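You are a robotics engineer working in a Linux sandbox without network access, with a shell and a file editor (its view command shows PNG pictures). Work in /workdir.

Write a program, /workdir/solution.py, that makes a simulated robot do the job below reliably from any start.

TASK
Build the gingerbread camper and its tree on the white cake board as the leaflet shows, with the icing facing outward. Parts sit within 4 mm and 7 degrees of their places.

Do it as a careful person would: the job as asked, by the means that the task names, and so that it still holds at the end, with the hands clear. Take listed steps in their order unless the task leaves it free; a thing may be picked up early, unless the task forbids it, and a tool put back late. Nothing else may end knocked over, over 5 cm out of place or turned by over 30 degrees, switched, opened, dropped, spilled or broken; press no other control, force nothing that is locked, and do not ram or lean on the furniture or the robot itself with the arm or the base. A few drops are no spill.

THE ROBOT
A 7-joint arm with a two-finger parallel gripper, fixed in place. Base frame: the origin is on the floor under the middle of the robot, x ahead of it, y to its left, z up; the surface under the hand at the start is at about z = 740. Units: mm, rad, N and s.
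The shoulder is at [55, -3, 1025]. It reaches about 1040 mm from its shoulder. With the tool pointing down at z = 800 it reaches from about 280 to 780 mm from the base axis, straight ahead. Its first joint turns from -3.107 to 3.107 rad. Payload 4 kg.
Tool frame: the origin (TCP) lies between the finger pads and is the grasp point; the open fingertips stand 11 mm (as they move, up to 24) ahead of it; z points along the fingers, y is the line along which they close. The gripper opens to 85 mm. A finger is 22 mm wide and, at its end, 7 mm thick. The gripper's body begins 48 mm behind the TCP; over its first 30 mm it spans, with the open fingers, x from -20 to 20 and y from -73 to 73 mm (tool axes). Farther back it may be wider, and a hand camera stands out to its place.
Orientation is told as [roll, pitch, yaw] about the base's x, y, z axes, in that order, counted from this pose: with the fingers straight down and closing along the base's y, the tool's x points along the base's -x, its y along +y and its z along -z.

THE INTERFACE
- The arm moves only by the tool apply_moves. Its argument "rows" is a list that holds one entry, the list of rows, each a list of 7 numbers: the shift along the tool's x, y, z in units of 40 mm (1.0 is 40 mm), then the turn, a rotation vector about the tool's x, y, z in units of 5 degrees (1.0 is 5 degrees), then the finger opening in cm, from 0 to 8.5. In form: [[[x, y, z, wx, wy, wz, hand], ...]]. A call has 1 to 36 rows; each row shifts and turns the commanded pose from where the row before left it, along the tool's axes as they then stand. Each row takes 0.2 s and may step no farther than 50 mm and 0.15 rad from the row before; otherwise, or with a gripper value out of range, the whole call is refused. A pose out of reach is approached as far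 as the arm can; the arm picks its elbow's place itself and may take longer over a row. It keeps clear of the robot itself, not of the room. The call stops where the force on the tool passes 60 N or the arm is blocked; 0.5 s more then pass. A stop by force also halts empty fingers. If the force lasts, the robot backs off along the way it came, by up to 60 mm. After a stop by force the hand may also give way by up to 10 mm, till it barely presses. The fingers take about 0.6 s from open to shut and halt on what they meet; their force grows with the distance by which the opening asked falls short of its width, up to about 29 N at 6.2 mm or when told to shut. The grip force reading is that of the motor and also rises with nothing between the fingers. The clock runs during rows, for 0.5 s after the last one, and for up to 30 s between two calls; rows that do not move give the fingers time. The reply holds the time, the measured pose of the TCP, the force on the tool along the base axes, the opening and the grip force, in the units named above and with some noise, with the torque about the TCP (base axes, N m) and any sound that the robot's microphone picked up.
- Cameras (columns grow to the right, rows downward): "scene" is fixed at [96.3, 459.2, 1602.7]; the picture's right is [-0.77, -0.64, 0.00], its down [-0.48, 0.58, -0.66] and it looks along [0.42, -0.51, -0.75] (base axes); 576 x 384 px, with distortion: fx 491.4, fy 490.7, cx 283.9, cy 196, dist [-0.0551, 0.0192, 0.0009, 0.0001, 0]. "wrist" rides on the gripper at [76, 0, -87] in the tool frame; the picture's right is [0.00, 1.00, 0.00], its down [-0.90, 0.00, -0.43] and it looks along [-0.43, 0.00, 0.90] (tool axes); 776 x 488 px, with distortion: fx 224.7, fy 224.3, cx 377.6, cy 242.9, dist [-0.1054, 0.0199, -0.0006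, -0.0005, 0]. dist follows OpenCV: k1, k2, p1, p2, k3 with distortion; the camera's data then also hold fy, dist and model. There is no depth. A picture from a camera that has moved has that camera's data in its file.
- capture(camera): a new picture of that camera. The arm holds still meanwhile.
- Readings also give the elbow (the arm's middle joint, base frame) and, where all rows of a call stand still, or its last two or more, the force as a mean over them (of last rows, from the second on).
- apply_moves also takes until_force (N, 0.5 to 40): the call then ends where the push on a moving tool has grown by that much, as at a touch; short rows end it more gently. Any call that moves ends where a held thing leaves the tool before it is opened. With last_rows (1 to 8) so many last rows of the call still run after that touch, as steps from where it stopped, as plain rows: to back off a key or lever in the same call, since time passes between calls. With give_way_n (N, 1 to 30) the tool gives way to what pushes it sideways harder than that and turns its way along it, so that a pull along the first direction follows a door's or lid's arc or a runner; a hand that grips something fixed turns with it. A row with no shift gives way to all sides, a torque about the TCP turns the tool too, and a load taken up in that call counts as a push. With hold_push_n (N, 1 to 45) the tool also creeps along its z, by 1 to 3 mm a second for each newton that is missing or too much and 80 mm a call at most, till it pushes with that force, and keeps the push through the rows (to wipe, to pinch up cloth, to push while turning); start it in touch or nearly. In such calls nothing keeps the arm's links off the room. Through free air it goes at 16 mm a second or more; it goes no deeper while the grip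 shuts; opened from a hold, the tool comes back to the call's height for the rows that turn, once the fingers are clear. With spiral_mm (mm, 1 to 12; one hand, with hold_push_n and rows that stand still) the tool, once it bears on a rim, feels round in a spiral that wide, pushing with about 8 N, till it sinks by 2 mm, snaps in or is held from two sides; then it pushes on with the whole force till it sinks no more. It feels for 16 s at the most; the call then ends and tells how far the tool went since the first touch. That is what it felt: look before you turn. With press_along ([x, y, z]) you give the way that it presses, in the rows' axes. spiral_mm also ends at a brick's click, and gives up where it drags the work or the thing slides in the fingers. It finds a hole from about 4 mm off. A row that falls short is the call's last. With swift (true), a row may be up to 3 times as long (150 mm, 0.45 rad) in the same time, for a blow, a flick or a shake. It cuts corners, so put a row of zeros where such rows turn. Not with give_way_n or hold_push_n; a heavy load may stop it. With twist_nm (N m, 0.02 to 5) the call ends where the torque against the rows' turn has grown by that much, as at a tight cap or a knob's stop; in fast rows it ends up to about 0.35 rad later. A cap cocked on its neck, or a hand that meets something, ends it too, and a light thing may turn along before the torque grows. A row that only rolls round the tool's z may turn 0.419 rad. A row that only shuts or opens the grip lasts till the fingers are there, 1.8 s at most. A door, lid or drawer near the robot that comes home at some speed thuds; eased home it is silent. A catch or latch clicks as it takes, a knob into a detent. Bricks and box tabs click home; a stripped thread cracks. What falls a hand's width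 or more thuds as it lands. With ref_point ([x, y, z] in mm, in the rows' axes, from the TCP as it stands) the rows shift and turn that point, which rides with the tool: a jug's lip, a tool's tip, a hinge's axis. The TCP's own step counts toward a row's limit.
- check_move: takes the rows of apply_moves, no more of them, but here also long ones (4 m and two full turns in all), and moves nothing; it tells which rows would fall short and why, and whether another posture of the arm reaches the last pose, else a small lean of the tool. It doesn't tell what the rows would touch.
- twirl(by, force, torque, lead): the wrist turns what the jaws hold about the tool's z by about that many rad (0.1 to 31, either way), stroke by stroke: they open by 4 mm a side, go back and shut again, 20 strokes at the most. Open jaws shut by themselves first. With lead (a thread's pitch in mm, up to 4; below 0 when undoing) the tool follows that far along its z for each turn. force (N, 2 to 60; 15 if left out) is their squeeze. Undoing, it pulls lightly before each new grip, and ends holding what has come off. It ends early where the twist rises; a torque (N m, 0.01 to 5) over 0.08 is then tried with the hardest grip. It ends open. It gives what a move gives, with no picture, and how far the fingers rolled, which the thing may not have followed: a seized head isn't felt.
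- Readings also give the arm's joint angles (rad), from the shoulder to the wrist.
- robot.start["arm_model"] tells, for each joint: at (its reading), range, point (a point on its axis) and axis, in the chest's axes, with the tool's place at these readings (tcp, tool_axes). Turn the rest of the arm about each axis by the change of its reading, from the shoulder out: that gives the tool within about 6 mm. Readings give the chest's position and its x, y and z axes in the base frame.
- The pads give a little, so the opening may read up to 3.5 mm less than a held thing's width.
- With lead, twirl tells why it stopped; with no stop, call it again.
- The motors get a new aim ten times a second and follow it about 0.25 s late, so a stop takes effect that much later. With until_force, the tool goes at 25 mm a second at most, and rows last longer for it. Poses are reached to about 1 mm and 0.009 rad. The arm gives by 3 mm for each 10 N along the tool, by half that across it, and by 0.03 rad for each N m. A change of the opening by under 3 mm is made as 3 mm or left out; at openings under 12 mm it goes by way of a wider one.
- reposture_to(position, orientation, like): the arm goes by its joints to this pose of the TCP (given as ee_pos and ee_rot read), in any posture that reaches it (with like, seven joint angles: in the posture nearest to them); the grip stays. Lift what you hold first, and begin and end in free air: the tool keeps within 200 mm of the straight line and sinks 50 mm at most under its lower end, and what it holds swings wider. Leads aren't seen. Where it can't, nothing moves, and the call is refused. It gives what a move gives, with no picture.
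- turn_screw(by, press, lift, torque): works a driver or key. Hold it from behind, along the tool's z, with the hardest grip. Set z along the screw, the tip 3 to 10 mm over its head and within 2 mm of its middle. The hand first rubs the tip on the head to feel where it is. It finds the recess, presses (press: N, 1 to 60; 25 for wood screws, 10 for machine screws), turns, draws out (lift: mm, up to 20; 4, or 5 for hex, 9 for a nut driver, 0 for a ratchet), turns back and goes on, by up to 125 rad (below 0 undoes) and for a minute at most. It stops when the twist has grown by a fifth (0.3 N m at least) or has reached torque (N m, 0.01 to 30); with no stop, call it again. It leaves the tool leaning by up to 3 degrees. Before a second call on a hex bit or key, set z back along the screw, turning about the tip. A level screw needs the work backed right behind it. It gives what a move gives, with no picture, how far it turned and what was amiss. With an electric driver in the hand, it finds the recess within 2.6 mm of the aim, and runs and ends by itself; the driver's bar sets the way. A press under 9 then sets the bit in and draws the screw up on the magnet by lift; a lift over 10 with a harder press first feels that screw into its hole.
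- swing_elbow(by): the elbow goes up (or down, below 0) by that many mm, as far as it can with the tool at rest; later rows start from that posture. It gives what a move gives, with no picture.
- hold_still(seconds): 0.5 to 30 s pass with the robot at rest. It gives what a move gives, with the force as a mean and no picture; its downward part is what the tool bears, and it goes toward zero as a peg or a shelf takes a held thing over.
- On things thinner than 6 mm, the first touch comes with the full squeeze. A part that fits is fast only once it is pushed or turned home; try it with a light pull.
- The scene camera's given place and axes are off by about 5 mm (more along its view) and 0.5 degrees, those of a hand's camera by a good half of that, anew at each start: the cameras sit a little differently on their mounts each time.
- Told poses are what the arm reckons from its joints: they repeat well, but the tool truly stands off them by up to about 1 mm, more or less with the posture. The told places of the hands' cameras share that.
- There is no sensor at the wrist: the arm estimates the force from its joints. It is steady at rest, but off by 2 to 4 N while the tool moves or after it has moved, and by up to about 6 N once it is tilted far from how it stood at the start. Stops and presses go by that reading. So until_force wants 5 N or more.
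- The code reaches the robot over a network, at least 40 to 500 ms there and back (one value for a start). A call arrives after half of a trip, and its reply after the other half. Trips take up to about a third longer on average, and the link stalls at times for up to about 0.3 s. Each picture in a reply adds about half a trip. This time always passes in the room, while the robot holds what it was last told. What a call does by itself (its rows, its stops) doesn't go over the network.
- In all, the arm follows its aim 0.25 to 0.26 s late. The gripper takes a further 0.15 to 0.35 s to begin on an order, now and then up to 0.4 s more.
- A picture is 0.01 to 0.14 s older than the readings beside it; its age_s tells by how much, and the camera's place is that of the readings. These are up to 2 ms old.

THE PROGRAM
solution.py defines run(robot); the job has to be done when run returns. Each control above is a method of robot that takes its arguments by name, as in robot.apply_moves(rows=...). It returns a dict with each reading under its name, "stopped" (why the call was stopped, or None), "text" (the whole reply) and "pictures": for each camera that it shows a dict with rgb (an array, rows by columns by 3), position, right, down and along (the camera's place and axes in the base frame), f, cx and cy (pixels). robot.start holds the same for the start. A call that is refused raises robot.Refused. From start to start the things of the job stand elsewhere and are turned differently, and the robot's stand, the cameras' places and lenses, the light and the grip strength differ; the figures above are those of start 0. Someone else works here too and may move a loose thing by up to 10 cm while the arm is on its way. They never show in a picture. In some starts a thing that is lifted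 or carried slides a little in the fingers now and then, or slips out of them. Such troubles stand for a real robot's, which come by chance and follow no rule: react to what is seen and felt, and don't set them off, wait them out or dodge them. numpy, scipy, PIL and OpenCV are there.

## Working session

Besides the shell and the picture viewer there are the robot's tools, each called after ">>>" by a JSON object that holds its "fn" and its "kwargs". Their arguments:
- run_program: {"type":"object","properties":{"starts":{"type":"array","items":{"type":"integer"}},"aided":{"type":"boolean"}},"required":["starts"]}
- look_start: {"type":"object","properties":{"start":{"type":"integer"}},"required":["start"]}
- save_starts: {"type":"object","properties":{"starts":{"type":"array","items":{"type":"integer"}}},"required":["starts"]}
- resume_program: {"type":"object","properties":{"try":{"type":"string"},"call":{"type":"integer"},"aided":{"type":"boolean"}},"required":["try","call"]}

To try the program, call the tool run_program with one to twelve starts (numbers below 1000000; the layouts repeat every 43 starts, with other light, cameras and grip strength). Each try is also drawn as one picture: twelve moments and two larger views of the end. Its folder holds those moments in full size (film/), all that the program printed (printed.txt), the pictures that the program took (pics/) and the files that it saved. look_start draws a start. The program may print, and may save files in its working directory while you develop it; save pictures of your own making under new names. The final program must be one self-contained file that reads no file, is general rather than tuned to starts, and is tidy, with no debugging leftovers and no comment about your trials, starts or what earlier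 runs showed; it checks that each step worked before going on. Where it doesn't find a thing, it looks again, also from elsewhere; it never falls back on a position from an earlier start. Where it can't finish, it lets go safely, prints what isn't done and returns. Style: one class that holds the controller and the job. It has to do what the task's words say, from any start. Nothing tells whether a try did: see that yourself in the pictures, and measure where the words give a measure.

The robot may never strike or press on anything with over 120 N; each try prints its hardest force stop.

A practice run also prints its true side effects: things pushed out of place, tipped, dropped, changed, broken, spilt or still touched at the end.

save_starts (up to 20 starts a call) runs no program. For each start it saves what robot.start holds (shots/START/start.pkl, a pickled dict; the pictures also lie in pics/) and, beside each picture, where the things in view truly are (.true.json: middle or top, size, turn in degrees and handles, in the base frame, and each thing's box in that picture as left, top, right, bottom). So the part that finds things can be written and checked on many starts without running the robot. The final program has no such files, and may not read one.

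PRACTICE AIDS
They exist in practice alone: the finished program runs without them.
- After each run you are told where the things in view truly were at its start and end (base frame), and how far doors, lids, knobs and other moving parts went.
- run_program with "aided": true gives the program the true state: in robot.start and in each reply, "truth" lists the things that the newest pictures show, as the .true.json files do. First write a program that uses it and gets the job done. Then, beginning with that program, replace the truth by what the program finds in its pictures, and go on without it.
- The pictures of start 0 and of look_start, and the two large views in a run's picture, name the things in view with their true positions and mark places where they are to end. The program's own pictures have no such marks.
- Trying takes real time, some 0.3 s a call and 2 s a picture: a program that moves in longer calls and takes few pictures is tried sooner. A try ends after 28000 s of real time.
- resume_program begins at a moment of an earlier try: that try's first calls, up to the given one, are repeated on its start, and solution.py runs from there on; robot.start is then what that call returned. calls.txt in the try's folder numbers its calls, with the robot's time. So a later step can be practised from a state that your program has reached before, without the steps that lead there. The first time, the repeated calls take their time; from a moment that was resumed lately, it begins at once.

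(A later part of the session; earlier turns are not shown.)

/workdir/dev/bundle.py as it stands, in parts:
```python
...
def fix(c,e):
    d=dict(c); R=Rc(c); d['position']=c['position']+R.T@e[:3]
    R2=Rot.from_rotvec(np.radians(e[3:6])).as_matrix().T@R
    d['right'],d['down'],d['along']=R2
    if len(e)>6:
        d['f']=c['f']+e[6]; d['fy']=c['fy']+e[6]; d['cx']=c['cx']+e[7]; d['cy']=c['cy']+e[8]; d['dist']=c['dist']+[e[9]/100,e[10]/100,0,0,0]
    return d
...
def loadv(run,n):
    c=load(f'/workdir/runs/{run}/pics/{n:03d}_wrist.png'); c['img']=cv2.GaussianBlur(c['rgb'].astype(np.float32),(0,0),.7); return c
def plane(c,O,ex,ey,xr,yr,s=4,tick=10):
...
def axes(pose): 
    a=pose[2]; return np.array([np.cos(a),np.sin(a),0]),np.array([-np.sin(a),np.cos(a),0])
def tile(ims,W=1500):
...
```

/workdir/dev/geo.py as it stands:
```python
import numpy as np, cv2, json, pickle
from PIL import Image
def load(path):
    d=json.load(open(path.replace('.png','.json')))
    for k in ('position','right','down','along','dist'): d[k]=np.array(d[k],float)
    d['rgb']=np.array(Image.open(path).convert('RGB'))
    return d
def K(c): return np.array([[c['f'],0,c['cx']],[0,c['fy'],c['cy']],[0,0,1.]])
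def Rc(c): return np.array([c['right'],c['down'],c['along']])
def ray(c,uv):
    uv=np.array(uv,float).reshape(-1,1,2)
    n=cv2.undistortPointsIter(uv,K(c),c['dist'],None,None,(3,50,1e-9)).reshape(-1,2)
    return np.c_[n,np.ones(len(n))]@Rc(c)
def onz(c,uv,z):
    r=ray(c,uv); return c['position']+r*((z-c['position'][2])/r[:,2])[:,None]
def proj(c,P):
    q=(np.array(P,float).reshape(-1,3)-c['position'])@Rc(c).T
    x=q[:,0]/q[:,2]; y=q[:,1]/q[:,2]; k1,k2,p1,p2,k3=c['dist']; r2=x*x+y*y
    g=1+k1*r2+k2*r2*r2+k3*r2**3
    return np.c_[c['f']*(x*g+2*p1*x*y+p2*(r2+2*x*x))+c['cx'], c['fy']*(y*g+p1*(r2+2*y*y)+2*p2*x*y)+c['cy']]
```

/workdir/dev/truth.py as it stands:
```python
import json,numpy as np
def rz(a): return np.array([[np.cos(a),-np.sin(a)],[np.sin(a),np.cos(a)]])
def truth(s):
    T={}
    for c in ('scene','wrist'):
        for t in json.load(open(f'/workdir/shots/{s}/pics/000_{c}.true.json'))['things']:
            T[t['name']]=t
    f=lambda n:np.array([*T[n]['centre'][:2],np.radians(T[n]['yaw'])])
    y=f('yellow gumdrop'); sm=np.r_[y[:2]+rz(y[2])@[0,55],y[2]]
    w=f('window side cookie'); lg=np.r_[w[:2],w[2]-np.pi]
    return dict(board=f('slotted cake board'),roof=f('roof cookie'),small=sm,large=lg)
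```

View /workdir/tmp/a.png

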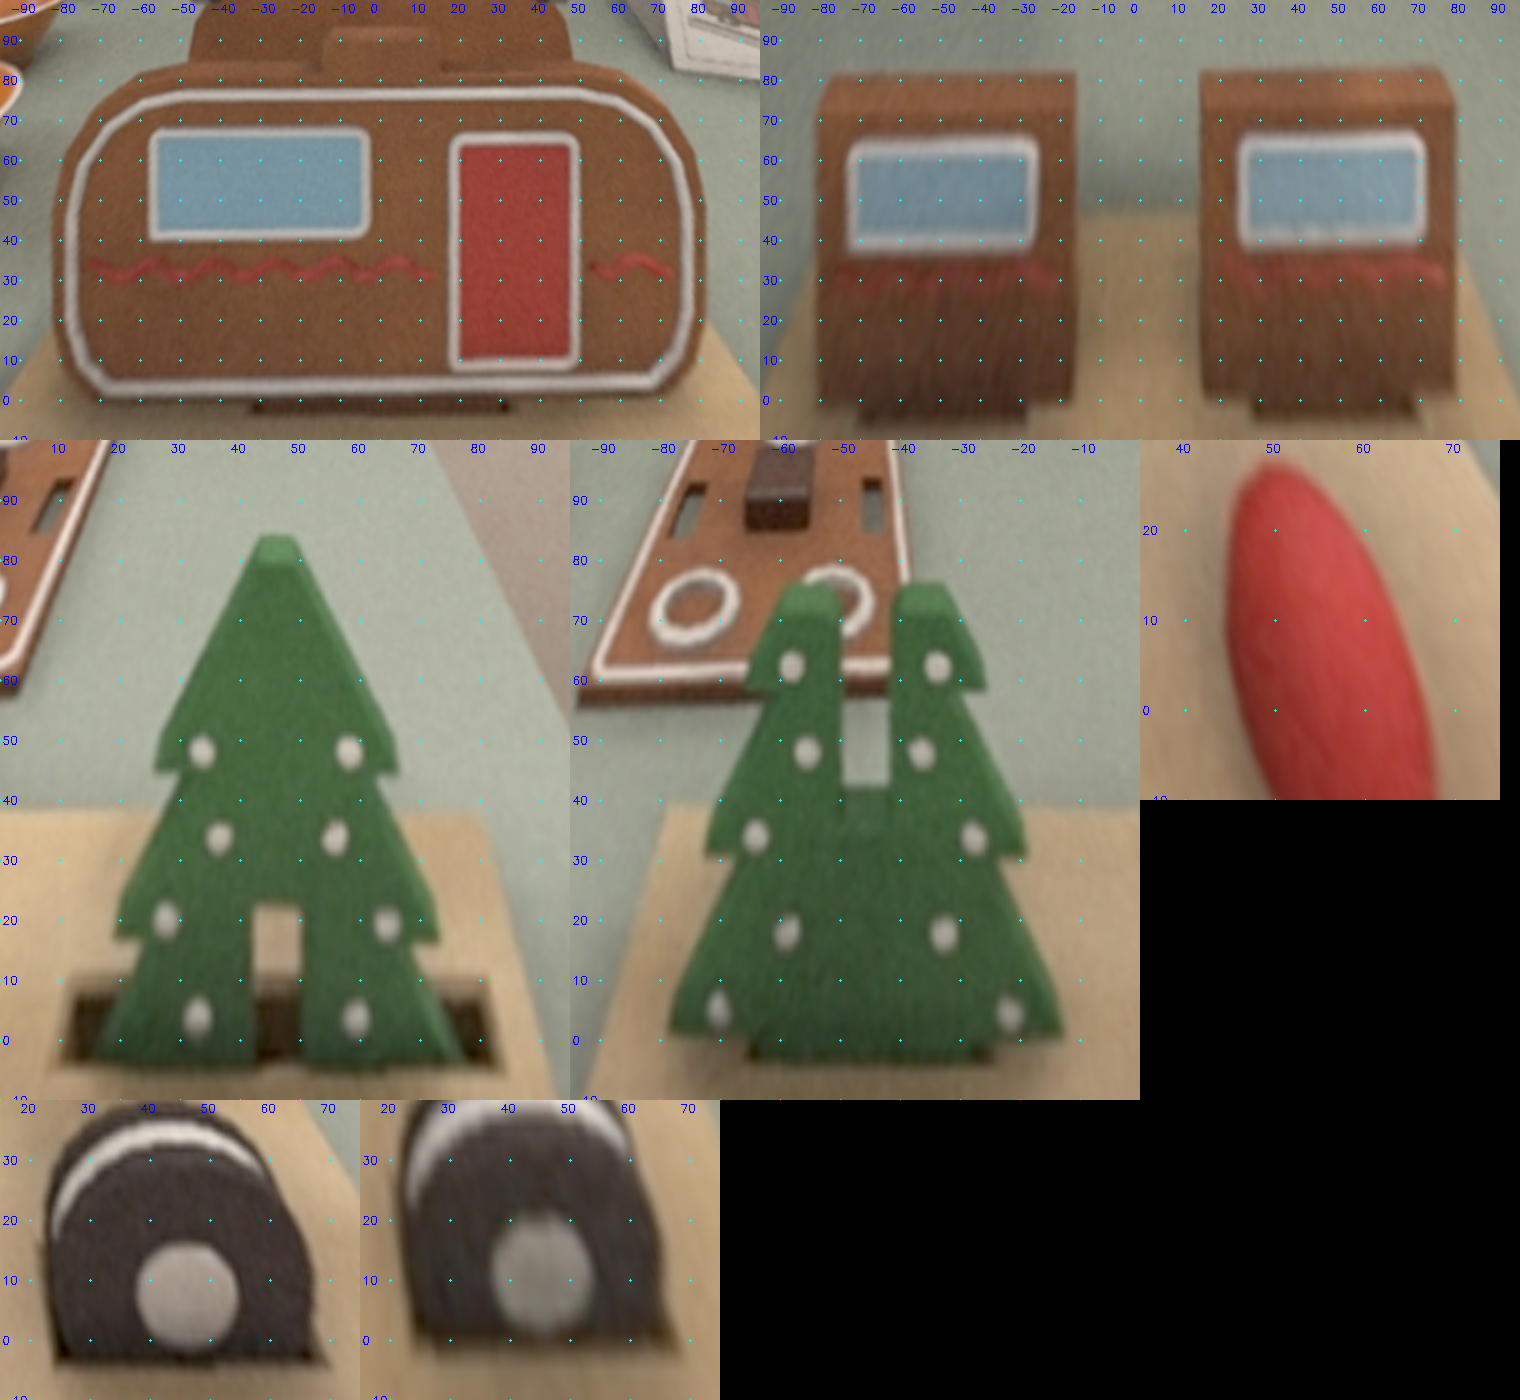

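```bash
cd /workdir/dev; cat > b4.py <<'E'
from bundle import *
x=np.load('/workdir/tmp/cal0.npy'); cal=x[3:9]
t=truth(0); Z=np.array([0,0,1.])
L=t['roof']+[.5,-.7,0]; ex,ey=axes(L); O=np.r_[L[:2],747]
ims=[]
c=fix(loadv('004_start0',145),cal); ims.append(plane(c,O,ex,ey,(-80,80),(-55,55),4.5))
c=fix(loadv('004_start0',148),cal); ims.append(plane(c,O+Z*16,ex,ey,(-25,25),(-25,25),8,5))
c=fix(loadv('004_start0',152),cal); ims.append(plane(c,O+Z*16,ex,ey,(-25,25),(-25,25),8,5))
L=t['large']+[.8,-.5,0]; ex,ey=axes(L); O=np.r_[L[:2],762]
c=fix(loadv('004_start0',95),cal); ims.append(plane(c,O+ey*3.5,-ex,Z,(-95,95),(-10,100),3))
S=t['small']+[.8,-.9,0]; ex,ey=axes(S); O=np.r_[S[:2],762]
c=fix(loadv('004_start0',133),cal); ims.append(plane(c,O+ey*48.5,ex,Z,(-90,90),(-10,100),3))
c=fix(loadv('004_start0',133),cal); ims.append(plane(c,O-ey*55,ex,Z,(-20,20),(-10,30),8,5))
for n in (155,165,171): ims.append(loadv('004_start0',n)['rgb'][220:488,128:628])
tile(ims,1550)
E
python3 b4.py
```

```text
(no output)
```

View /workdir/tmp/a.png

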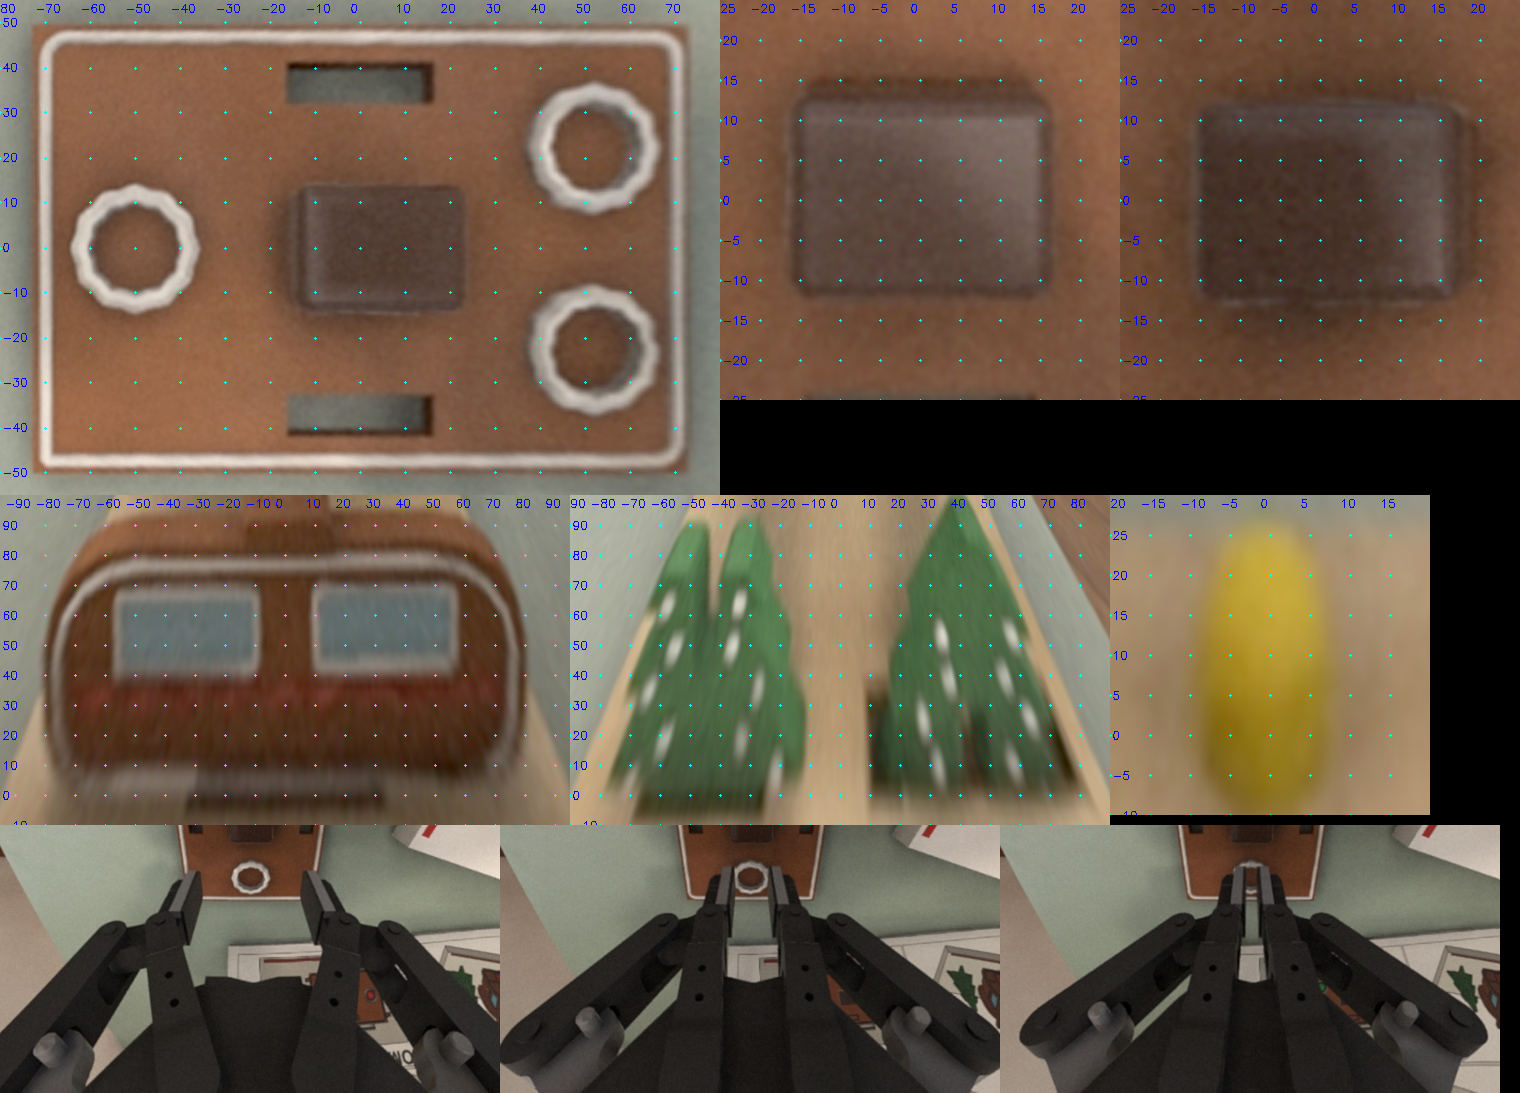

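```bash
mkdir -p /workdir/src; cd /workdir/src; cat > a_models.py <<'E'
"""Builds the gingerbread camper and its tree on the cake board.

Lengths are in mm. A pose is a 4 x 4 matrix. Every thing of the kit has a shape model, which
is fitted to the edges in the wrist camera's pictures; that camera is calibrated on the board.
"""
from types import SimpleNamespace

import cv2
import numpy as np
from scipy.optimize import least_squares
from scipy.spatial.transform import Rotation

TABLE = 740.0
BASE_HEIGHT = 22.0
UP = np.array([0.0, 0.0, 1.0])

COLOURS = {
    "table": (135, 143, 120), "white": (222, 212, 200), "wood": (186, 148, 98),
    "cookie": (128, 70, 42), "chocolate": (58, 42, 36), "slot": (80, 72, 64),
    "red": (176, 50, 44), "yellow": (205, 168, 32), "green": (48, 140, 62),
    "fir": (62, 108, 54), "blue": (135, 175, 198), "hand": (30, 29, 28),
}
COLOUR_INDEX = {name: index for index, name in enumerate(COLOURS)}
PALETTE = np.array(list(COLOURS.values()), np.float32)


def pose(x=0.0, y=0.0, z=0.0, yaw=0.0, pitch=0.0, roll=0.0):
    """A pose from a place and angles in degrees: yaw, then pitch and roll about its own axes."""
    result = np.eye(4)
    result[:3, :3] = Rotation.from_euler("ZYX", [yaw, pitch, roll], degrees=True).as_matrix()
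    result[:3, 3] = x, y, z
    return result


def nudge(vector):
    """A pose from a shift and a rotation vector in degrees."""
    result = np.eye(4)
    result[:3, :3] = cv2.Rodrigues(np.radians(np.asarray(vector[3:6], float)))[0]
    result[:3, 3] = vector[:3]
    return result


def difference(first, second):
    """The nudge that leads from the first pose to the second, in the first one's axes."""
    step = np.linalg.inv(first) @ second
    return np.r_[step[:3, 3], Rotation.from_matrix(step[:3, :3]).as_rotvec(degrees=True)]


def moved(frame, points):
    return np.asarray(points, float) @ frame[:3, :3].T + frame[:3, 3]


def shifted(frame, shift):
    result = frame.copy()
    result[:3, 3] += shift
    return result


def rectangle(x, y, width, height):
    return np.array([(-1, -1), (1, -1), (1, 1), (-1, 1)]) * (width / 2, height / 2) + (x, y)


def arc(x, y, radius, first, last, count):
    angles = np.radians(np.linspace(first, last, count))
    return np.c_[x + radius * np.cos(angles), y + radius * np.sin(angles)]


def circle(radius, count=20):
    return arc(0, 0, radius, 0, 360, count + 1)[:-1]


def mirrored(right_half):
    half = np.asarray(right_half, float)
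    return np.vstack([half, half[::-1] * (-1, 1)])


def patch(outline, level, colour, layer=0.0):
    """A flat face; layer lifts it in the depth test alone, to paint it over its ground."""
    return [(np.c_[outline, np.full(len(outline), float(level))], colour, layer)]


def band(lower, upper, colour):
    return [(np.array([lower[i - 1], lower[i], upper[i], upper[i - 1]]), colour, 0.0)
            for i in range(len(lower))]


def prism(outline, low, high, colour):
    bottom, top = patch(outline, low, colour)[0][0], patch(outline, high, colour)[0][0]
    return [(top, colour, 0.0), (bottom[::-1], colour, 0.0)] + band(bottom, top, colour)


def lathe(profile, colour, x=0.0, y=0.0, count=12):
    loops = [patch(circle(radius, count) + (x, y), level, colour)[0][0] for radius, level in profile]
    return [face for pair in zip(loops, loops[1:]) for face in band(*pair, colour)]


def placed(frame, faces):
    return [(moved(frame, corners), colour, layer) for corners, colour, layer in faces]


def upright(faces):
    """Stands a flat drawing on its edge, with its upper face toward -y."""
    return placed(pose(roll=90), faces)


def make_shape(faces):
    """Prepares faces for drawing, and lays sample points along their edges."""
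    loops, normals, samples = [], [], []
    for index, (corners, _, _) in enumerate(faces):
        following = np.roll(corners, -1, axis=0)
        normal = np.cross(corners, following).sum(axis=0)
        normals.append(normal / np.linalg.norm(normal))
        loop = []
        for start, end in zip(corners, following):
            length = np.linalg.norm(end - start)
            along = (end - start) / length
            loop.extend(np.linspace(start, end, int(length // 10) + 1, endpoint=False))
            count = max(1, round(length / (2.0 if length < 12 else 3.5)))
            outward = np.cross(along, normals[-1])
            samples.extend(np.r_[start + along * length * (k + 0.5) / count, along, outward, index]
                           for k in range(count))
        loops.append(np.array(loop))
    samples = np.array(samples)
    return SimpleNamespace(
        corners=np.vstack(loops), ends=np.cumsum([0] + [len(loop) for loop in loops]),
        normals=np.array(normals), colours=np.array([COLOUR_INDEX[face[1]] for face in faces]),
        layers=np.array([face[2] for face in faces]), points=samples[:, :3],
        alongs=samples[:, 3:6], outwards=samples[:, 6:9], faces=samples[:, 9].astype(int))


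def base_faces(width, depth, colour, slots):
    faces = prism(rectangle(0, 0, width, depth), -BASE_HEIGHT, 0, colour)
    for slot in slots:
        faces += patch(rectangle(*slot), -2, "slot", 2.2)
    return faces


def pane(x, y, width, height, colour):
    return (patch(rectangle(x, y, width + 5, height + 5), 4, "white", 0.1)
            + patch(rectangle(x, y, width, height), 4, colour, 0.2))


def side_faces(panes):
    def rounded(inset):
        return np.vstack([arc(66, 16, 16 - inset, -90, 0, 4), arc(48, 48, 34 - inset, 0, 90, 7)])

    outline = mirrored([(30, -12), (30, 0), *rounded(0), (15, 82), (15, 91)])
    faces = prism(outline, -3.5, 3.5, "cookie")
    faces += patch(mirrored(rounded(3.5)), 4, "white") + patch(mirrored(rounded(6.5)), 4, "cookie", 0.05)
    return upright(faces + [face for item in panes for face in pane(*item)])


def wheel_faces():
    faces = (prism(circle(22), -5.5, -2, "chocolate") + prism(circle(22), 2, 5.5, "chocolate")
             + lathe([(21.5, -2), (21.5, 2)], "white", count=20))
    hub = patch(circle(8.3), 5.7, "white")
    return upright(faces + hub + placed(pose(roll=180), hub))


def roof_faces():
    faces = prism(rectangle(0, 0, 146, 100), 0, 7, "cookie")
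    faces += patch(rectangle(0, 0, 143, 97), 7.5, "white") + patch(rectangle(0, 0, 137, 91), 7.5, "cookie", 0.1)
    faces += prism(rectangle(0, 0, 32, 26), 7, 23, "chocolate")
    for y in (-37, 37):
        faces += patch(rectangle(0, y, 32.5, 9), 7, "slot", 0.8)
    for x, y in RINGS.values():
        faces += lathe([(14, 7), (13.5, 10.5), (10.5, 10.5), (10, 7)], "white", x, y)
    return faces


def gumdrop_faces(colour):
    return (lathe([(9, 0), (8.7, 6), (7.5, 14), (6, 18), (3, 19.5)], colour, count=16)
            + patch(circle(3, 16), 19.5, colour))


def hand_faces(opening):
    """A generous outline of the gripper, which hides part of every wrist picture."""
    inner, tip = opening / 2, fingertip(opening)
    pad = [(inner, tip + 1), (inner, tip - 40), (inner + 17, tip - 40), (inner + 9, tip + 1)]
    links = [(inner + 1, tip - 38), (2, -62), (2, -85), (85, -85), (82, -55), (inner + 37, tip - 40)]
    faces = prism(np.array(pad), -12, 12, "hand") + prism(np.array(links), -21, 21, "hand")
    faces = placed(pose(yaw=90, roll=90), faces)
    return faces + placed(pose(yaw=180), faces) + prism(rectangle(0, 0, 72, 70), -85, -64, "hand")


def fingertip(opening):
    """How far the fingertips stand ahead of the TCP."""
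    return 24.0 - 13.0 * (opening / 85.0) ** 2.5


RINGS = {"yellow": (50, 22), "green": (50, -22), "red": (-50, 0)}
BOARD_SLOTS = [(-59, 52.5, 41.4, 12), (-59, -52.5, 41.4, 12), (-37, 37, 61, 7.7), (-37, -37, 61, 7.7),
               (-99, 0, 7.7, 37), (25, 0, 7.7, 37), (93, 0, 37, 7.7)]
END_OUTLINE = mirrored([(18, -12), (18, 0), (32, 0), (32, 75)])
TREE_BOUGHS = [(34, 0), (22, 30), (27, 30), (16, 58), (20, 58)]
FORKED_OUTLINE = mirrored([(18, -12), (18, 0), *TREE_BOUGHS, (13, 72), (4, 72), (4, 36)])
POINTED_OUTLINE = mirrored([(4, 36), (4, 0), *TREE_BOUGHS, (3, 94)])
SHAPES = {name: make_shape(faces) for name, faces in {
    "board": base_faces(280, 170, "white", BOARD_SLOTS) + patch(rectangle(0, -77.9, 260, 5.8), 0.2, "red"),
    "large holder": base_faces(190, 200, "wood", []),
    "small holder": base_faces(180, 150, "wood", []),
    "wheel": wheel_faces(),
    "end wall": upright(prism(END_OUTLINE, -3.5, 3.5, "cookie") + pane(0, 51.5, 42, 23, "blue")),
    "window side": side_faces([(-34, 54, 44, 24, "blue"), (34, 54, 44, 24, "blue")]),
    "door side": side_faces([(-30, 54, 50, 23, "blue"), (34, 37, 27, 54, "red")]),
    "roof": roof_faces(),
    "forked tree": upright(prism(FORKED_OUTLINE, -3.5, 3.5, "fir")),
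    "pointed tree": upright(prism(POINTED_OUTLINE, -3.5, 3.5, "fir")),
    **{f"{colour} gumdrop": gumdrop_faces(colour) for colour in RINGS},
}.items()}
E
cat > b_vision.py <<'E'


def make_view(picture, correction=np.eye(4)):
    """A picture with its camera's pose; the correction is the camera's true place on its mount."""
    told = np.eye(4)
    told[:3, :3] = Rotation.from_matrix(
        np.array([picture["right"], picture["down"], picture["along"]], float).T).as_matrix()
    told[:3, 3] = picture["position"]
    matrix = np.array([[picture["f"], 0, picture["cx"]],
                       [0, picture.get("fy", picture["f"]), picture["cy"]], [0, 0, 1.0]])
    image = cv2.GaussianBlur(np.asarray(picture["rgb"], np.float32), (0, 0), 0.7)
    return SimpleNamespace(told=told, camera=told @ correction, matrix=matrix, image=image,
                           lens=np.array(picture.get("dist", np.zeros(5)), float), hand=None, tool=None)


def project(view, points, camera=None):
    """Pixels and depths of points."""
    camera = view.camera if camera is None else camera
    local = (points - camera[:3, 3]) @ camera[:3, :3]
    sideways = np.linalg.norm(local[..., :2], axis=-1)
    flat = local[..., :2] / np.maximum(local[..., 2], sideways / 3.0 + 1e-6)[..., None]
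    x, y = flat[..., 0], flat[..., 1]
    k1, k2, p1, p2, k3 = view.lens
    square = x * x + y * y
    gain = 1 + square * (k1 + square * (k2 + square * k3))
    bent = np.stack([x * gain + 2 * p1 * x * y + p2 * (square + 2 * x * x),
                     y * gain + 2 * p2 * x * y + p1 * (square + 2 * y * y)], axis=-1)
    return bent * np.diag(view.matrix)[:2] + view.matrix[:2, 2], local[..., 2]


def sample(image, pixels, border=0.0):
    pixels = np.asarray(pixels, np.float32)
    return cv2.remap(image, pixels[..., 0], pixels[..., 1], cv2.INTER_LINEAR,
                     borderMode=cv2.BORDER_CONSTANT, borderValue=(border,) * 4)


RAY_TABLES = {}


def pixel_rays(view):
    """The ray of every pixel in the camera's axes, scaled to a depth of one."""
    key = view.matrix.tobytes()
    if key not in RAY_TABLES:
        rows, columns = view.image.shape[:2]
        grid = np.stack(np.meshgrid(np.arange(columns), np.arange(rows)), axis=-1).astype(np.float32)
        flat = cv2.undistortPointsIter(grid.reshape(-1, 1, 2), view.matrix, view.lens, None, None,
                                       (cv2.TERM_CRITERIA_COUNT, 20, 0))
        RAY_TABLES[key] = np.dstack([flat.reshape(rows, columns, 2), np.ones((rows, columns), np.float32)])
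    return RAY_TABLES[key]


def render(view, bodies):
    """What the camera should see of (shape, pose) pairs: per pixel the body, face, colour and depth."""
    rays = pixel_rays(view)
    size = np.array(rays.shape[1::-1])
    depth = np.full(rays.shape[:2], 1e5, np.float32)
    label = np.zeros(rays.shape[:2], np.int32)
    table = [(-1, -1, COLOUR_INDEX["table"], 1.0)]
    for number, (shape, frame) in enumerate(bodies + ([view.hand] if view.hand else [])):
        corners = moved(frame, shape.corners)
        pixels, depths = project(view, corners)
        normals = shape.normals @ frame[:3, :3].T
        offsets = ((corners[shape.ends[:-1]] - view.camera[:3, 3]) * normals).sum(axis=1) + shape.layers
        for face in np.flatnonzero(offsets < 0):
            span = slice(shape.ends[face], shape.ends[face + 1])
            low = np.maximum(np.floor(pixels[span].min(axis=0)), 0).astype(int)
            high = np.minimum(np.ceil(pixels[span].max(axis=0)) + 1, size).astype(int)
            if (high <= low).any() or depths[span].max() < 5:
                continue
            box = np.s_[low[1]:high[1], low[0]:high[0]]
            mask = np.zeros(depth[box].shape, np.uint8)
            cv2.fillPoly(mask, [np.round((pixels[span] - low) * 16).astype(np.int32)], 1, shift=4)
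            slope = rays[box] @ (normals[face] @ view.camera[:3, :3]).astype(np.float32)
            here = np.clip(offsets[face] / np.minimum(slope, -1e-4), 1, depths[span].max())
            nearer = (mask > 0) & (here < depth[box])
            depth[box][nearer] = here[nearer]
            label[box][nearer] = len(table)
            table.append((number, face, shape.colours[face], 0.65 + 0.35 * normals[face, 2]))
    body, face, colour, shade = np.array(table).T
    return SimpleNamespace(label=label, depth=depth, body=body.astype(int), face=face.astype(int),
                           colour=colour.astype(int), paint=PALETTE[colour.astype(int)] * shade[:, None])


def visible_edges(view, drawn, number, shape, frame):
    """The edge samples of one drawn body that show, with the colour step to expect across them."""
    points = moved(frame, shape.points)
    pixels, depths = project(view, points)
    along = project(view, points + 0.3 * shape.alongs @ frame[:3, :3].T)[0] - pixels
    outwards = shape.outwards @ frame[:3, :3].T
    across = np.c_[-along[:, 1], along[:, 0]] / (np.linalg.norm(along, axis=1, keepdims=True) + 1e-9)
    across *= np.sign(((project(view, points + 0.3 * outwards)[0] - pixels) * across).sum(axis=1))[:, None]
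    size = np.array(drawn.label.shape[::-1])
    keep = (depths > 20) & (pixels > 6).all(axis=1) & (pixels < size - 7).all(axis=1)

    def look_up(layer, distance):
        spot = np.clip(np.round(pixels + distance * across), 0, size - 1).astype(int)
        return layer[spot[:, 1], spot[:, 0]]

    inside, outside = look_up(drawn.label, -1.5), look_up(drawn.label, 2.0)
    keep &= (drawn.body[inside] == number) & (drawn.face[inside] == shape.faces)
    keep &= (drawn.body[outside] == number) | (look_up(drawn.depth, 2.0) > depths - 3)
    for distance in (-3.0, 3.0):
        keep &= drawn.colour[look_up(drawn.label, distance)] != COLOUR_INDEX["hand"]
    sight = view.camera[:3, 3] - points
    behind_rim = (sight * outwards).sum(axis=1) > 0.7 * sight[:, 2]
    keep &= ~(behind_rim & (shape.layers[shape.faces] > 2))
    step = drawn.paint[inside] - drawn.paint[outside]
    keep &= np.linalg.norm(step, axis=1) > 25
    same_stuff = drawn.colour[inside] == drawn.colour[outside]
    return SimpleNamespace(points=shape.points[keep], across=across[keep], step=step[keep],
                           weight=np.where(same_stuff[keep], 0.5, 1.0))


def find_edges(view, pixels, edges, reach):
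    """Searches across each expected edge for its colour step: the offsets in pixels, and which showed."""
    offsets = np.arange(-reach - 1, reach + 1.01, 0.5)
    strength = np.linalg.norm(edges.step, axis=1)
    profile = sample(view.image, pixels[:, None] + offsets[None, :, None] * edges.across[:, None])
    fall = profile[:, :-2] - profile[:, 2:]
    match = (fall * (edges.step / strength[:, None])[:, None]).sum(axis=2)
    score = np.minimum(match, 0.3 * strength[:, None] + 0.1 * match) * (1 - 0.4 * (offsets[1:-1] / reach) ** 2)
    peak = (match[:, 1:-1] >= match[:, :-2]) & (match[:, 1:-1] > match[:, 2:])
    best = np.where(peak, score[:, 1:-1], -1e3).argmax(axis=1) + 1
    rows = np.arange(len(best))
    before, top, after = match[rows, best - 1], match[rows, best], match[rows, best + 1]
    found = peak[rows, best - 1] & (top > np.maximum(2.5, 0.04 * strength))
    return offsets[best + 1] + 0.25 * (before - after) / np.minimum(before - 2 * top + after, -1e-6), found


def fit_edges(views, arrange, fitted, spread, reaches, start=None):
    """Finds the parameters for which the model's edges meet those in the pictures.

    arrange(parameters, view) gives the camera's pose and the (shape, pose) pairs; fitted tells
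    which of them count. spread is how far each parameter is expected to lie from zero, and
    reaches are the search widths in pixels, one for each round.
    """
    spread = np.asarray(spread, float)
    values = np.zeros(len(spread)) if start is None else np.array(start, float)
    groups, drawn_at = [], None

    def pixels_of(parameters):
        arranged = {id(view): arrange(parameters, view) for view in views}
        return [project(view, moved(arranged[id(view)][1][number][1], edges.points), arranged[id(view)][0])[0]
                for view, number, edges in groups]

    for reach in reaches:
        if drawn_at is None or max(np.abs(a - b).max() for a, b in zip(drawn_at, pixels_of(values))) > 1.5:
            groups = []
            for view in views:
                view.camera, bodies = arrange(values, view)
                drawn = render(view, bodies)
                groups += [(view, number, visible_edges(view, drawn, number, *bodies[number])) for number in fitted]
            groups = [group for group in groups if len(group[2].points)]
            if not groups:
                return SimpleNamespace(values=values, share=0.0, count=0, doubt=spread)
            drawn_at = pixels_of(values)
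        pixels = pixels_of(values)
        offsets, found = map(np.concatenate, zip(*(
            find_edges(view, spots, edges, reach) for (view, _, edges), spots in zip(groups, pixels))))
        across = np.vstack([edges.across for _, _, edges in groups])
        weight = np.concatenate([edges.weight for _, _, edges in groups])
        pixels = np.vstack(pixels)
        slopes = np.stack([((np.vstack(pixels_of(values + 0.01 * unit)) - pixels) * across).sum(axis=1) / 0.01
                           for unit in np.eye(len(values))], axis=1)
        step, misfit = np.zeros(len(values)), offsets
        for scale in np.geomspace(reach, max(0.5, reach / 6), 8):
            trust = found * weight / (1 + (misfit / scale) ** 2) ** 2
            normal = slopes.T @ (slopes * trust[:, None]) + np.diag(1 / spread ** 2)
            step = np.linalg.solve(normal, slopes.T @ (trust * offsets) - values / spread ** 2)
            misfit = offsets - slopes @ step
        values = values + step
    for view in views:
        view.camera = arrange(values, view)[0]
    good = found & (np.abs(misfit) < 1.2)
    return SimpleNamespace(values=values, share=float((good * weight).sum() / weight.sum()), count=int(good.sum()),
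                           doubt=np.sqrt(np.diag(np.linalg.inv(normal))))
E
cd ../dev; cat > lib.py <<'E'
import sys,glob,os
sys.path.insert(0,'/workdir/dev')
import json,pickle
from PIL import Image
for f in sorted(glob.glob('/workdir/src/[a-z]_*.py')): exec(compile(open(f).read(),f,'exec'))
from geo import load
from truth import truth
def overlay(view,bodies,fitted=None,s=2,crop=None):
    d=render(view,bodies); im=cv2.resize((255*(view.image.clip(0,255)/255)**.7).astype(np.uint8),None,fx=s,fy=s,interpolation=cv2.INTER_CUBIC)
    h=cv2.resize((d.colour[d.label]==COLOUR_INDEX['hand']).astype(np.uint8),None,fx=s,fy=s,interpolation=cv2.INTER_NEAREST)
    im[(cv2.dilate(h,np.ones((3,3)))>h)]=(255,0,255)
    for n in (range(len(bodies)) if fitted is None else fitted):
        e=visible_edges(view,d,n,*bodies[n])
        if not len(e.points): continue
        px=project(view,moved(bodies[n][1],e.points))[0]; off,ok=find_edges(view,px,e,3)
        for p,o,k in zip(px,off,ok):
            q=np.round((p+.5)*s-.5).astype(int); im[q[1]:q[1]+2,q[0]:q[0]+2]=(0,255,255) if k and abs(o)<1.2 else (255,0,0)
    if crop: im=im[crop[1]*s:crop[3]*s,crop[0]*s:crop[2]*s]
    return im
def tile(ims,W=1560,name='a'):
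    rows=[];cur=[];w=0
    for im in ims:
        if w+im.shape[1]>W and cur: rows.append(cur);cur=[];w=0
        cur.append(im);w+=im.shape[1]
    rows.append(cur)
    H=sum(max(i.shape[0] for i in r) for r in rows); out=np.zeros((H,max(sum(i.shape[1] for i in r) for r in rows),3),np.uint8);y=0
    for r in rows:
        x=0
        for i in r: out[y:y+i.shape[0],x:x+i.shape[1]]=i;x+=i.shape[1]
        y+=max(i.shape[0] for i in r)
    Image.fromarray(out).save(f'/workdir/tmp/{name}.png')
MOUNT=pose(76,0,-87)@pose(pitch=-25.5)@pose(yaw=90)
def tposes(s):
    t=truth(s); return {k:pose(v[0],v[1],740 if k=='roof' else 762,np.degrees(v[2])) for k,v in t.items()}
def kit(P):
    L,S=P['large'],P['small']
    return [(SHAPES[n],f) for n,f in [('board',P['board']),('roof',P['roof']),('large holder',L),('door side',L@pose(0,-75)),('window side',L@pose(yaw=180)),('end wall',L@pose(48,75)),('end wall',L@pose(-48,75)),
      ('small holder',S),('wheel',S@pose(46,-10,9)),('wheel',S@pose(-46,-10,9)),('forked tree',S@pose(-46,45)),('pointed tree',S@pose(46,45,-13)),('red gumdrop',S@pose(55,-55)),('yellow gumdrop',S@pose(0,-55)),('green gumdrop',S@pose(-55,-55))]]
E
cat > t1.py <<'E'
from lib import *
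import time
x=np.load('/workdir/tmp/cal0.npy'); cal=nudge(x[3:9]); P=tposes(0)
def V(n,w=85):
    v=make_view(load(f'/workdir/runs/004_start0/pics/{n:03d}_wrist.png'),cal); v.tool=v.told@np.linalg.inv(MOUNT); v.hand=(make_shape(hand_faces(w)),v.tool); return v
ims=[]
for key,ids,ns in (('board',[0],[22,47,79]),('large',[2,3,4,5,6],[84,87,91,95,101,105]),('small',list(range(7,15)),[111,114,118,123,126,130,133,137]),('roof',[1],[141,145,148,152])):
    for n in ns:
        v=V(n); t=time.time()
        def arr(p,view): return view.told@cal,kit({**P,key:P[key]@pose(p[0],p[1],0,p[2])})
        r=fit_edges([v],arr,ids,[20,20,10],[10,6,3,3]); print(key,n,r.values.round(2),round(r.share,2),r.count,r.doubt.round(2),round(time.time()-t,2))
        if n in (87,126): ims.append(overlay(v,arr(r.values,v)[1],crop=(0,0,776,440)))
tile(ims)
E
python3 t1.py
```

```text
board 22 [ 1.04 -0.68  0.14] 1.0 584 [0.08 0.05 0.04] 0.14
board 47 [ 1.04 -0.54  0.16] 1.0 414 [0.07 0.05 0.05] 0.03
board 79 [ 0.79 -0.97  0.2 ] 1.0 353 [0.07 0.05 0.04] 0.03
large 84 [ 0.57 -0.21  0.45] 0.88 666 [0.09 0.07 0.06] 0.04
large 87 [0.42 0.13 0.44] 0.79 609 [0.09 0.07 0.06] 0.04
large 91 [0.6  0.53 0.56] 0.84 731 [0.09 0.07 0.06] 0.04
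large 95 [0.19 0.07 0.41] 0.83 938 [0.1  0.07 0.06] 0.03
large 101 [0.27 0.58 0.27] 0.69 775 [0.1  0.08 0.09] 0.04
large 105 [ 0.8  -0.33  0.52] 0.87 898 [0.09 0.05 0.04] 0.04
small 111 [ 0.62  0.14 -0.48] 0.69 697 [0.06 0.06 0.06] 0.06
small 114 [ 0.52 -0.28 -0.46] 0.71 498 [0.07 0.06 0.07] 0.05
small 118 [ 0.63 -0.06 -0.39] 0.7 499 [0.07 0.06 0.07] 0.05
small 123 [ 0.81  0.03 -0.57] 0.81 695 [0.09 0.06 0.06] 0.05
small 126 [ 0.67 -0.   -0.51] 0.79 652 [0.12 0.07 0.07] 0.05
small 130 [ 0.4   0.24 -0.43] 0.8 714 [0.09 0.06 0.06] 0.06
small 133 [ 0.47  0.49 -0.43] 0.78 722 [0.08 0.07 0.07] 0.04
small 137 [ 0.33 -0.29 -0.45] 0.83 736 [0.09 0.06 0.06] 0.04
roof 141 [-0.49  0.25  0.  ] 0.85 707 [0.06 0.05 0.07] 0.03
roof 145 [-0.51  0.47  0.02] 0.86 723 [0.06 0.05 0.06] 0.03
roof 148 [-0.26  0.3  -0.02] 0.85 706 [0.06 0.05 0.06] 0.03
roof 152 [-0.24  0.54 -0.  ] 0.87 723 [0.05 0.05 0.06] 0.03
```

View /workdir/tmp/a.png

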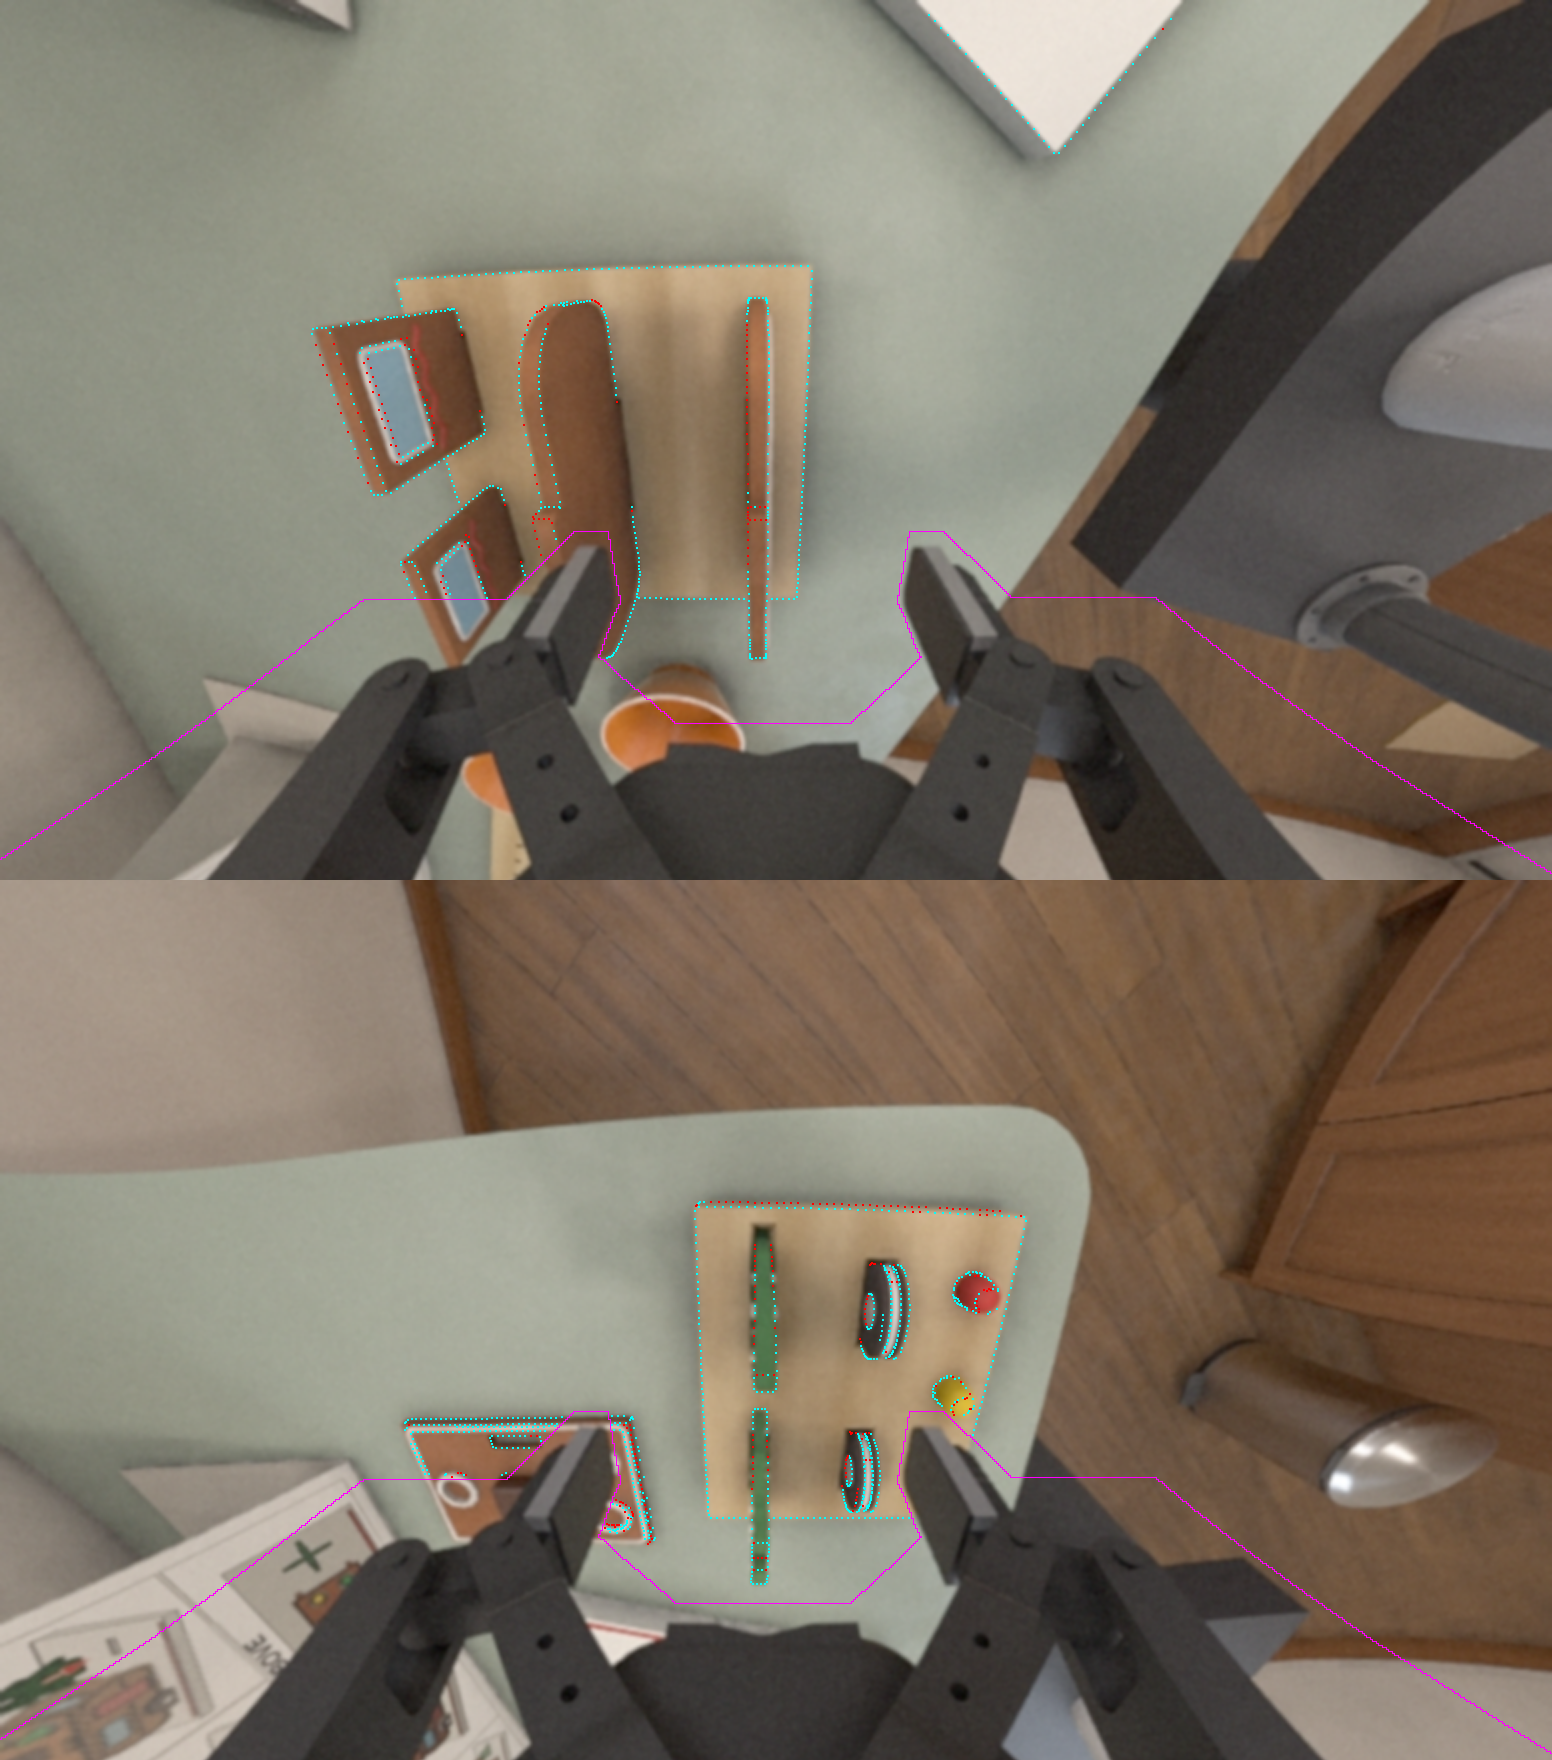

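```bash
cd /workdir/dev; cat > t2.py <<'E'
from lib import *
x=np.load('/workdir/tmp/cal0.npy'); cal=nudge(x[3:9]); P=tposes(0)
def V(n,w=85):
    v=make_view(load(f'/workdir/runs/004_start0/pics/{n:03d}_wrist.png'),cal); v.tool=v.told@np.linalg.inv(MOUNT); v.hand=(make_shape(hand_faces(w)),v.tool); return v
names={id(v):k for k,v in SHAPES.items()}
for key,ids,ns in (('large',[2,3,4,5,6],[84,87,91,95,101,105]),('small',list(range(7,15)),[111,114,118,123,126,130,133,137]),('roof',[1],[141,145,148,152])):
    vs=[V(n) for n in ns]
    def arr(p,view): return view.told@cal,kit({**P,key:P[key]@pose(p[0],p[1],0,p[2])})
    r=fit_edges(vs,arr,ids[:1],[20,20,10],[10,6,3,3]); B=arr(r.values,vs[0])[1]
    for i in ids:
        def arr2(p,view): return view.told@cal,[(s,f@nudge(p) if j==i else f) for j,(s,f) in enumerate(B)]
        q=fit_edges(vs,arr2,[i],[3,3,3,3,3,3],[5,3,3]); print(names[id(B[i][0])],q.values.round(2),round(q.share,2),q.count)
# colours
for cam in ('scene','wrist'):
  S={k:[] for k in COLOURS}
  for s in range(20):
    d=pickle.load(open(f'/workdir/shots/{s}/start.pkl','rb')); v=make_view(d['pictures'][cam]); P=tposes(s)
    if cam=='wrist': v.hand=(make_shape(hand_faces(85)),v.told@np.linalg.inv(MOUNT))
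    def arr(p,view): return view.told@nudge(p),kit(P)
    r=fit_edges([v],arr,range(15),[5,5,5,.7,.7,.7],[8,5,3,2]); dr=render(v,kit(P)); C=dr.colour[dr.label]
    near=cv2.dilate(((C!=0)&(C!=11)).astype(np.uint8),np.ones((41,41)))>0
    tab=np.median(v.image[(C==0)&near],axis=0)
    for k,i in COLOUR_INDEX.items():
        m=cv2.erode((C==i).astype(np.uint8),np.ones((3,3)))>0
        if i==0: S[k].append(tab)
        elif m.sum()>3: S[k].append(np.median(v.image[m],axis=0)/tab*PALETTE[0])
  print(cam)
  for k,a in S.items():
    if a:
        a=np.array(a); f=np.c_[np.log(a[:,0]/a[:,1]),np.log(a[:,2]/a[:,1]),np.log(a.mean(1))]
        print('  ',k,len(a),np.median(a,0).round(),f.mean(0).round(2),f.std(0).round(2))
E
python3 t2.py
```

```text
large holder [-0.    0.01 -0.03  0.02 -0.   -0.  ] 0.92 781
door side [-0.69 -0.01  0.   -0.22 -0.03  0.02] 0.72 1254
window side [ 0.42 -0.21 -0.83 -0.27  0.27  0.02] 0.81 1334
end wall [-0.05  0.52 -1.1   0.26  0.01 -0.17] 0.8 660
end wall [-0.34  0.18 -0.84  0.12  0.29 -0.29] 0.79 506
small holder [ 0.03  0.01  0.02 -0.09  0.04  0.02] 0.9 1313
wheel [ 0.06 -0.06 -1.05  0.1  -1.29  0.06] 0.8 1104
wheel [-0.14 -0.12 -0.92 -0.14 -0.71  0.03] 0.8 1107
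forked tree [-0.8  -0.07 -0.42  0.19  0.82 -0.13] 0.68 644
pointed tree [ 0.07  0.52 -0.55  0.52  0.05  0.26] 0.64 422
red gumdrop [ 0.03 -0.05  1.27 -0.34  0.55 -0.38] 0.78 236
yellow gumdrop [-0.28 -0.11  0.93 -0.95 -0.6  -0.68] 0.64 210
green gumdrop [-0.1  -0.01  1.31 -0.03  1.48  1.09] 0.78 204
roof [-0.01 -0.    0.02 -0.02  0.   -0.  ] 0.85 2824
scene
   table 20 [135. 138. 117.] [-0.01 -0.17  4.87] [0.03 0.02 0.06]
   white 20 [229. 228. 207.] [ 0.01 -0.09  5.4 ] [0.01 0.   0.02]
   wood 20 [160. 134.  90.] [ 0.18 -0.39  4.84] [0.01 0.02 0.07]
   cookie 20 [109.  71.  44.] [ 0.47 -0.5   4.28] [0.04 0.05 0.14]
   chocolate 20 [73. 52. 40.] [ 0.29 -0.26  4.  ] [0.05 0.04 0.17]
   slot 20 [99. 94. 82.] [ 0.05 -0.14  4.5 ] [0.02 0.02 0.12]
   red 20 [158.  54.  42.] [ 0.95 -0.25  4.45] [0.23 0.05 0.19]
   yellow 20 [181. 146.  36.] [ 0.21 -1.46  4.79] [0.01 0.09 0.1 ]
   green 20 [ 60. 118.  49.] [-0.69 -0.89  4.3 ] [0.07 0.04 0.1 ]
   fir 20 [55. 79. 43.] [-0.37 -0.6   4.1 ] [0.05 0.04 0.09]
   blue 17 [105. 123. 122.] [-0.12 -0.01  4.72] [0.11 0.04 0.22]
wrist
   table 20 [136. 139. 121.] [-0.02 -0.16  4.9 ] [0.03 0.03 0.1 ]
   white 20 [227. 223. 202.] [ 0.01 -0.09  5.38] [0.01 0.01 0.05]
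   wood 20 [169. 142.  96.] [ 0.18 -0.39  4.86] [0.01 0.01 0.1 ]
   cookie 20 [115.  71.  44.] [ 0.49 -0.5   4.25] [0.04 0.08 0.18]
   chocolate 17 [61. 48. 37.] [ 0.26 -0.24  3.8 ] [0.04 0.03 0.21]
   slot 20 [99. 94. 82.] [ 0.07 -0.15  4.46] [0.08 0.06 0.16]
   red 20 [163.  58.  47.] [ 0.93 -0.22  4.5 ] [0.2  0.06 0.19]
   yellow 15 [184. 150.  31.] [ 0.2  -1.57  4.79] [0.01 0.12 0.08]
   green 16 [ 55. 120.  49.] [-0.79 -0.9   4.32] [0.06 0.03 0.09]
   fir 17 [50. 78. 41.] [-0.44 -0.64  4.02] [0.03 0.04 0.1 ]
   blue 14 [100. 125. 129.] [-0.21  0.02  4.76] [0.05 0.02 0.07]
   hand 20 [39. 37. 33.] [ 0.05 -0.11  3.6 ] [0.01 0.02 0.06]
```

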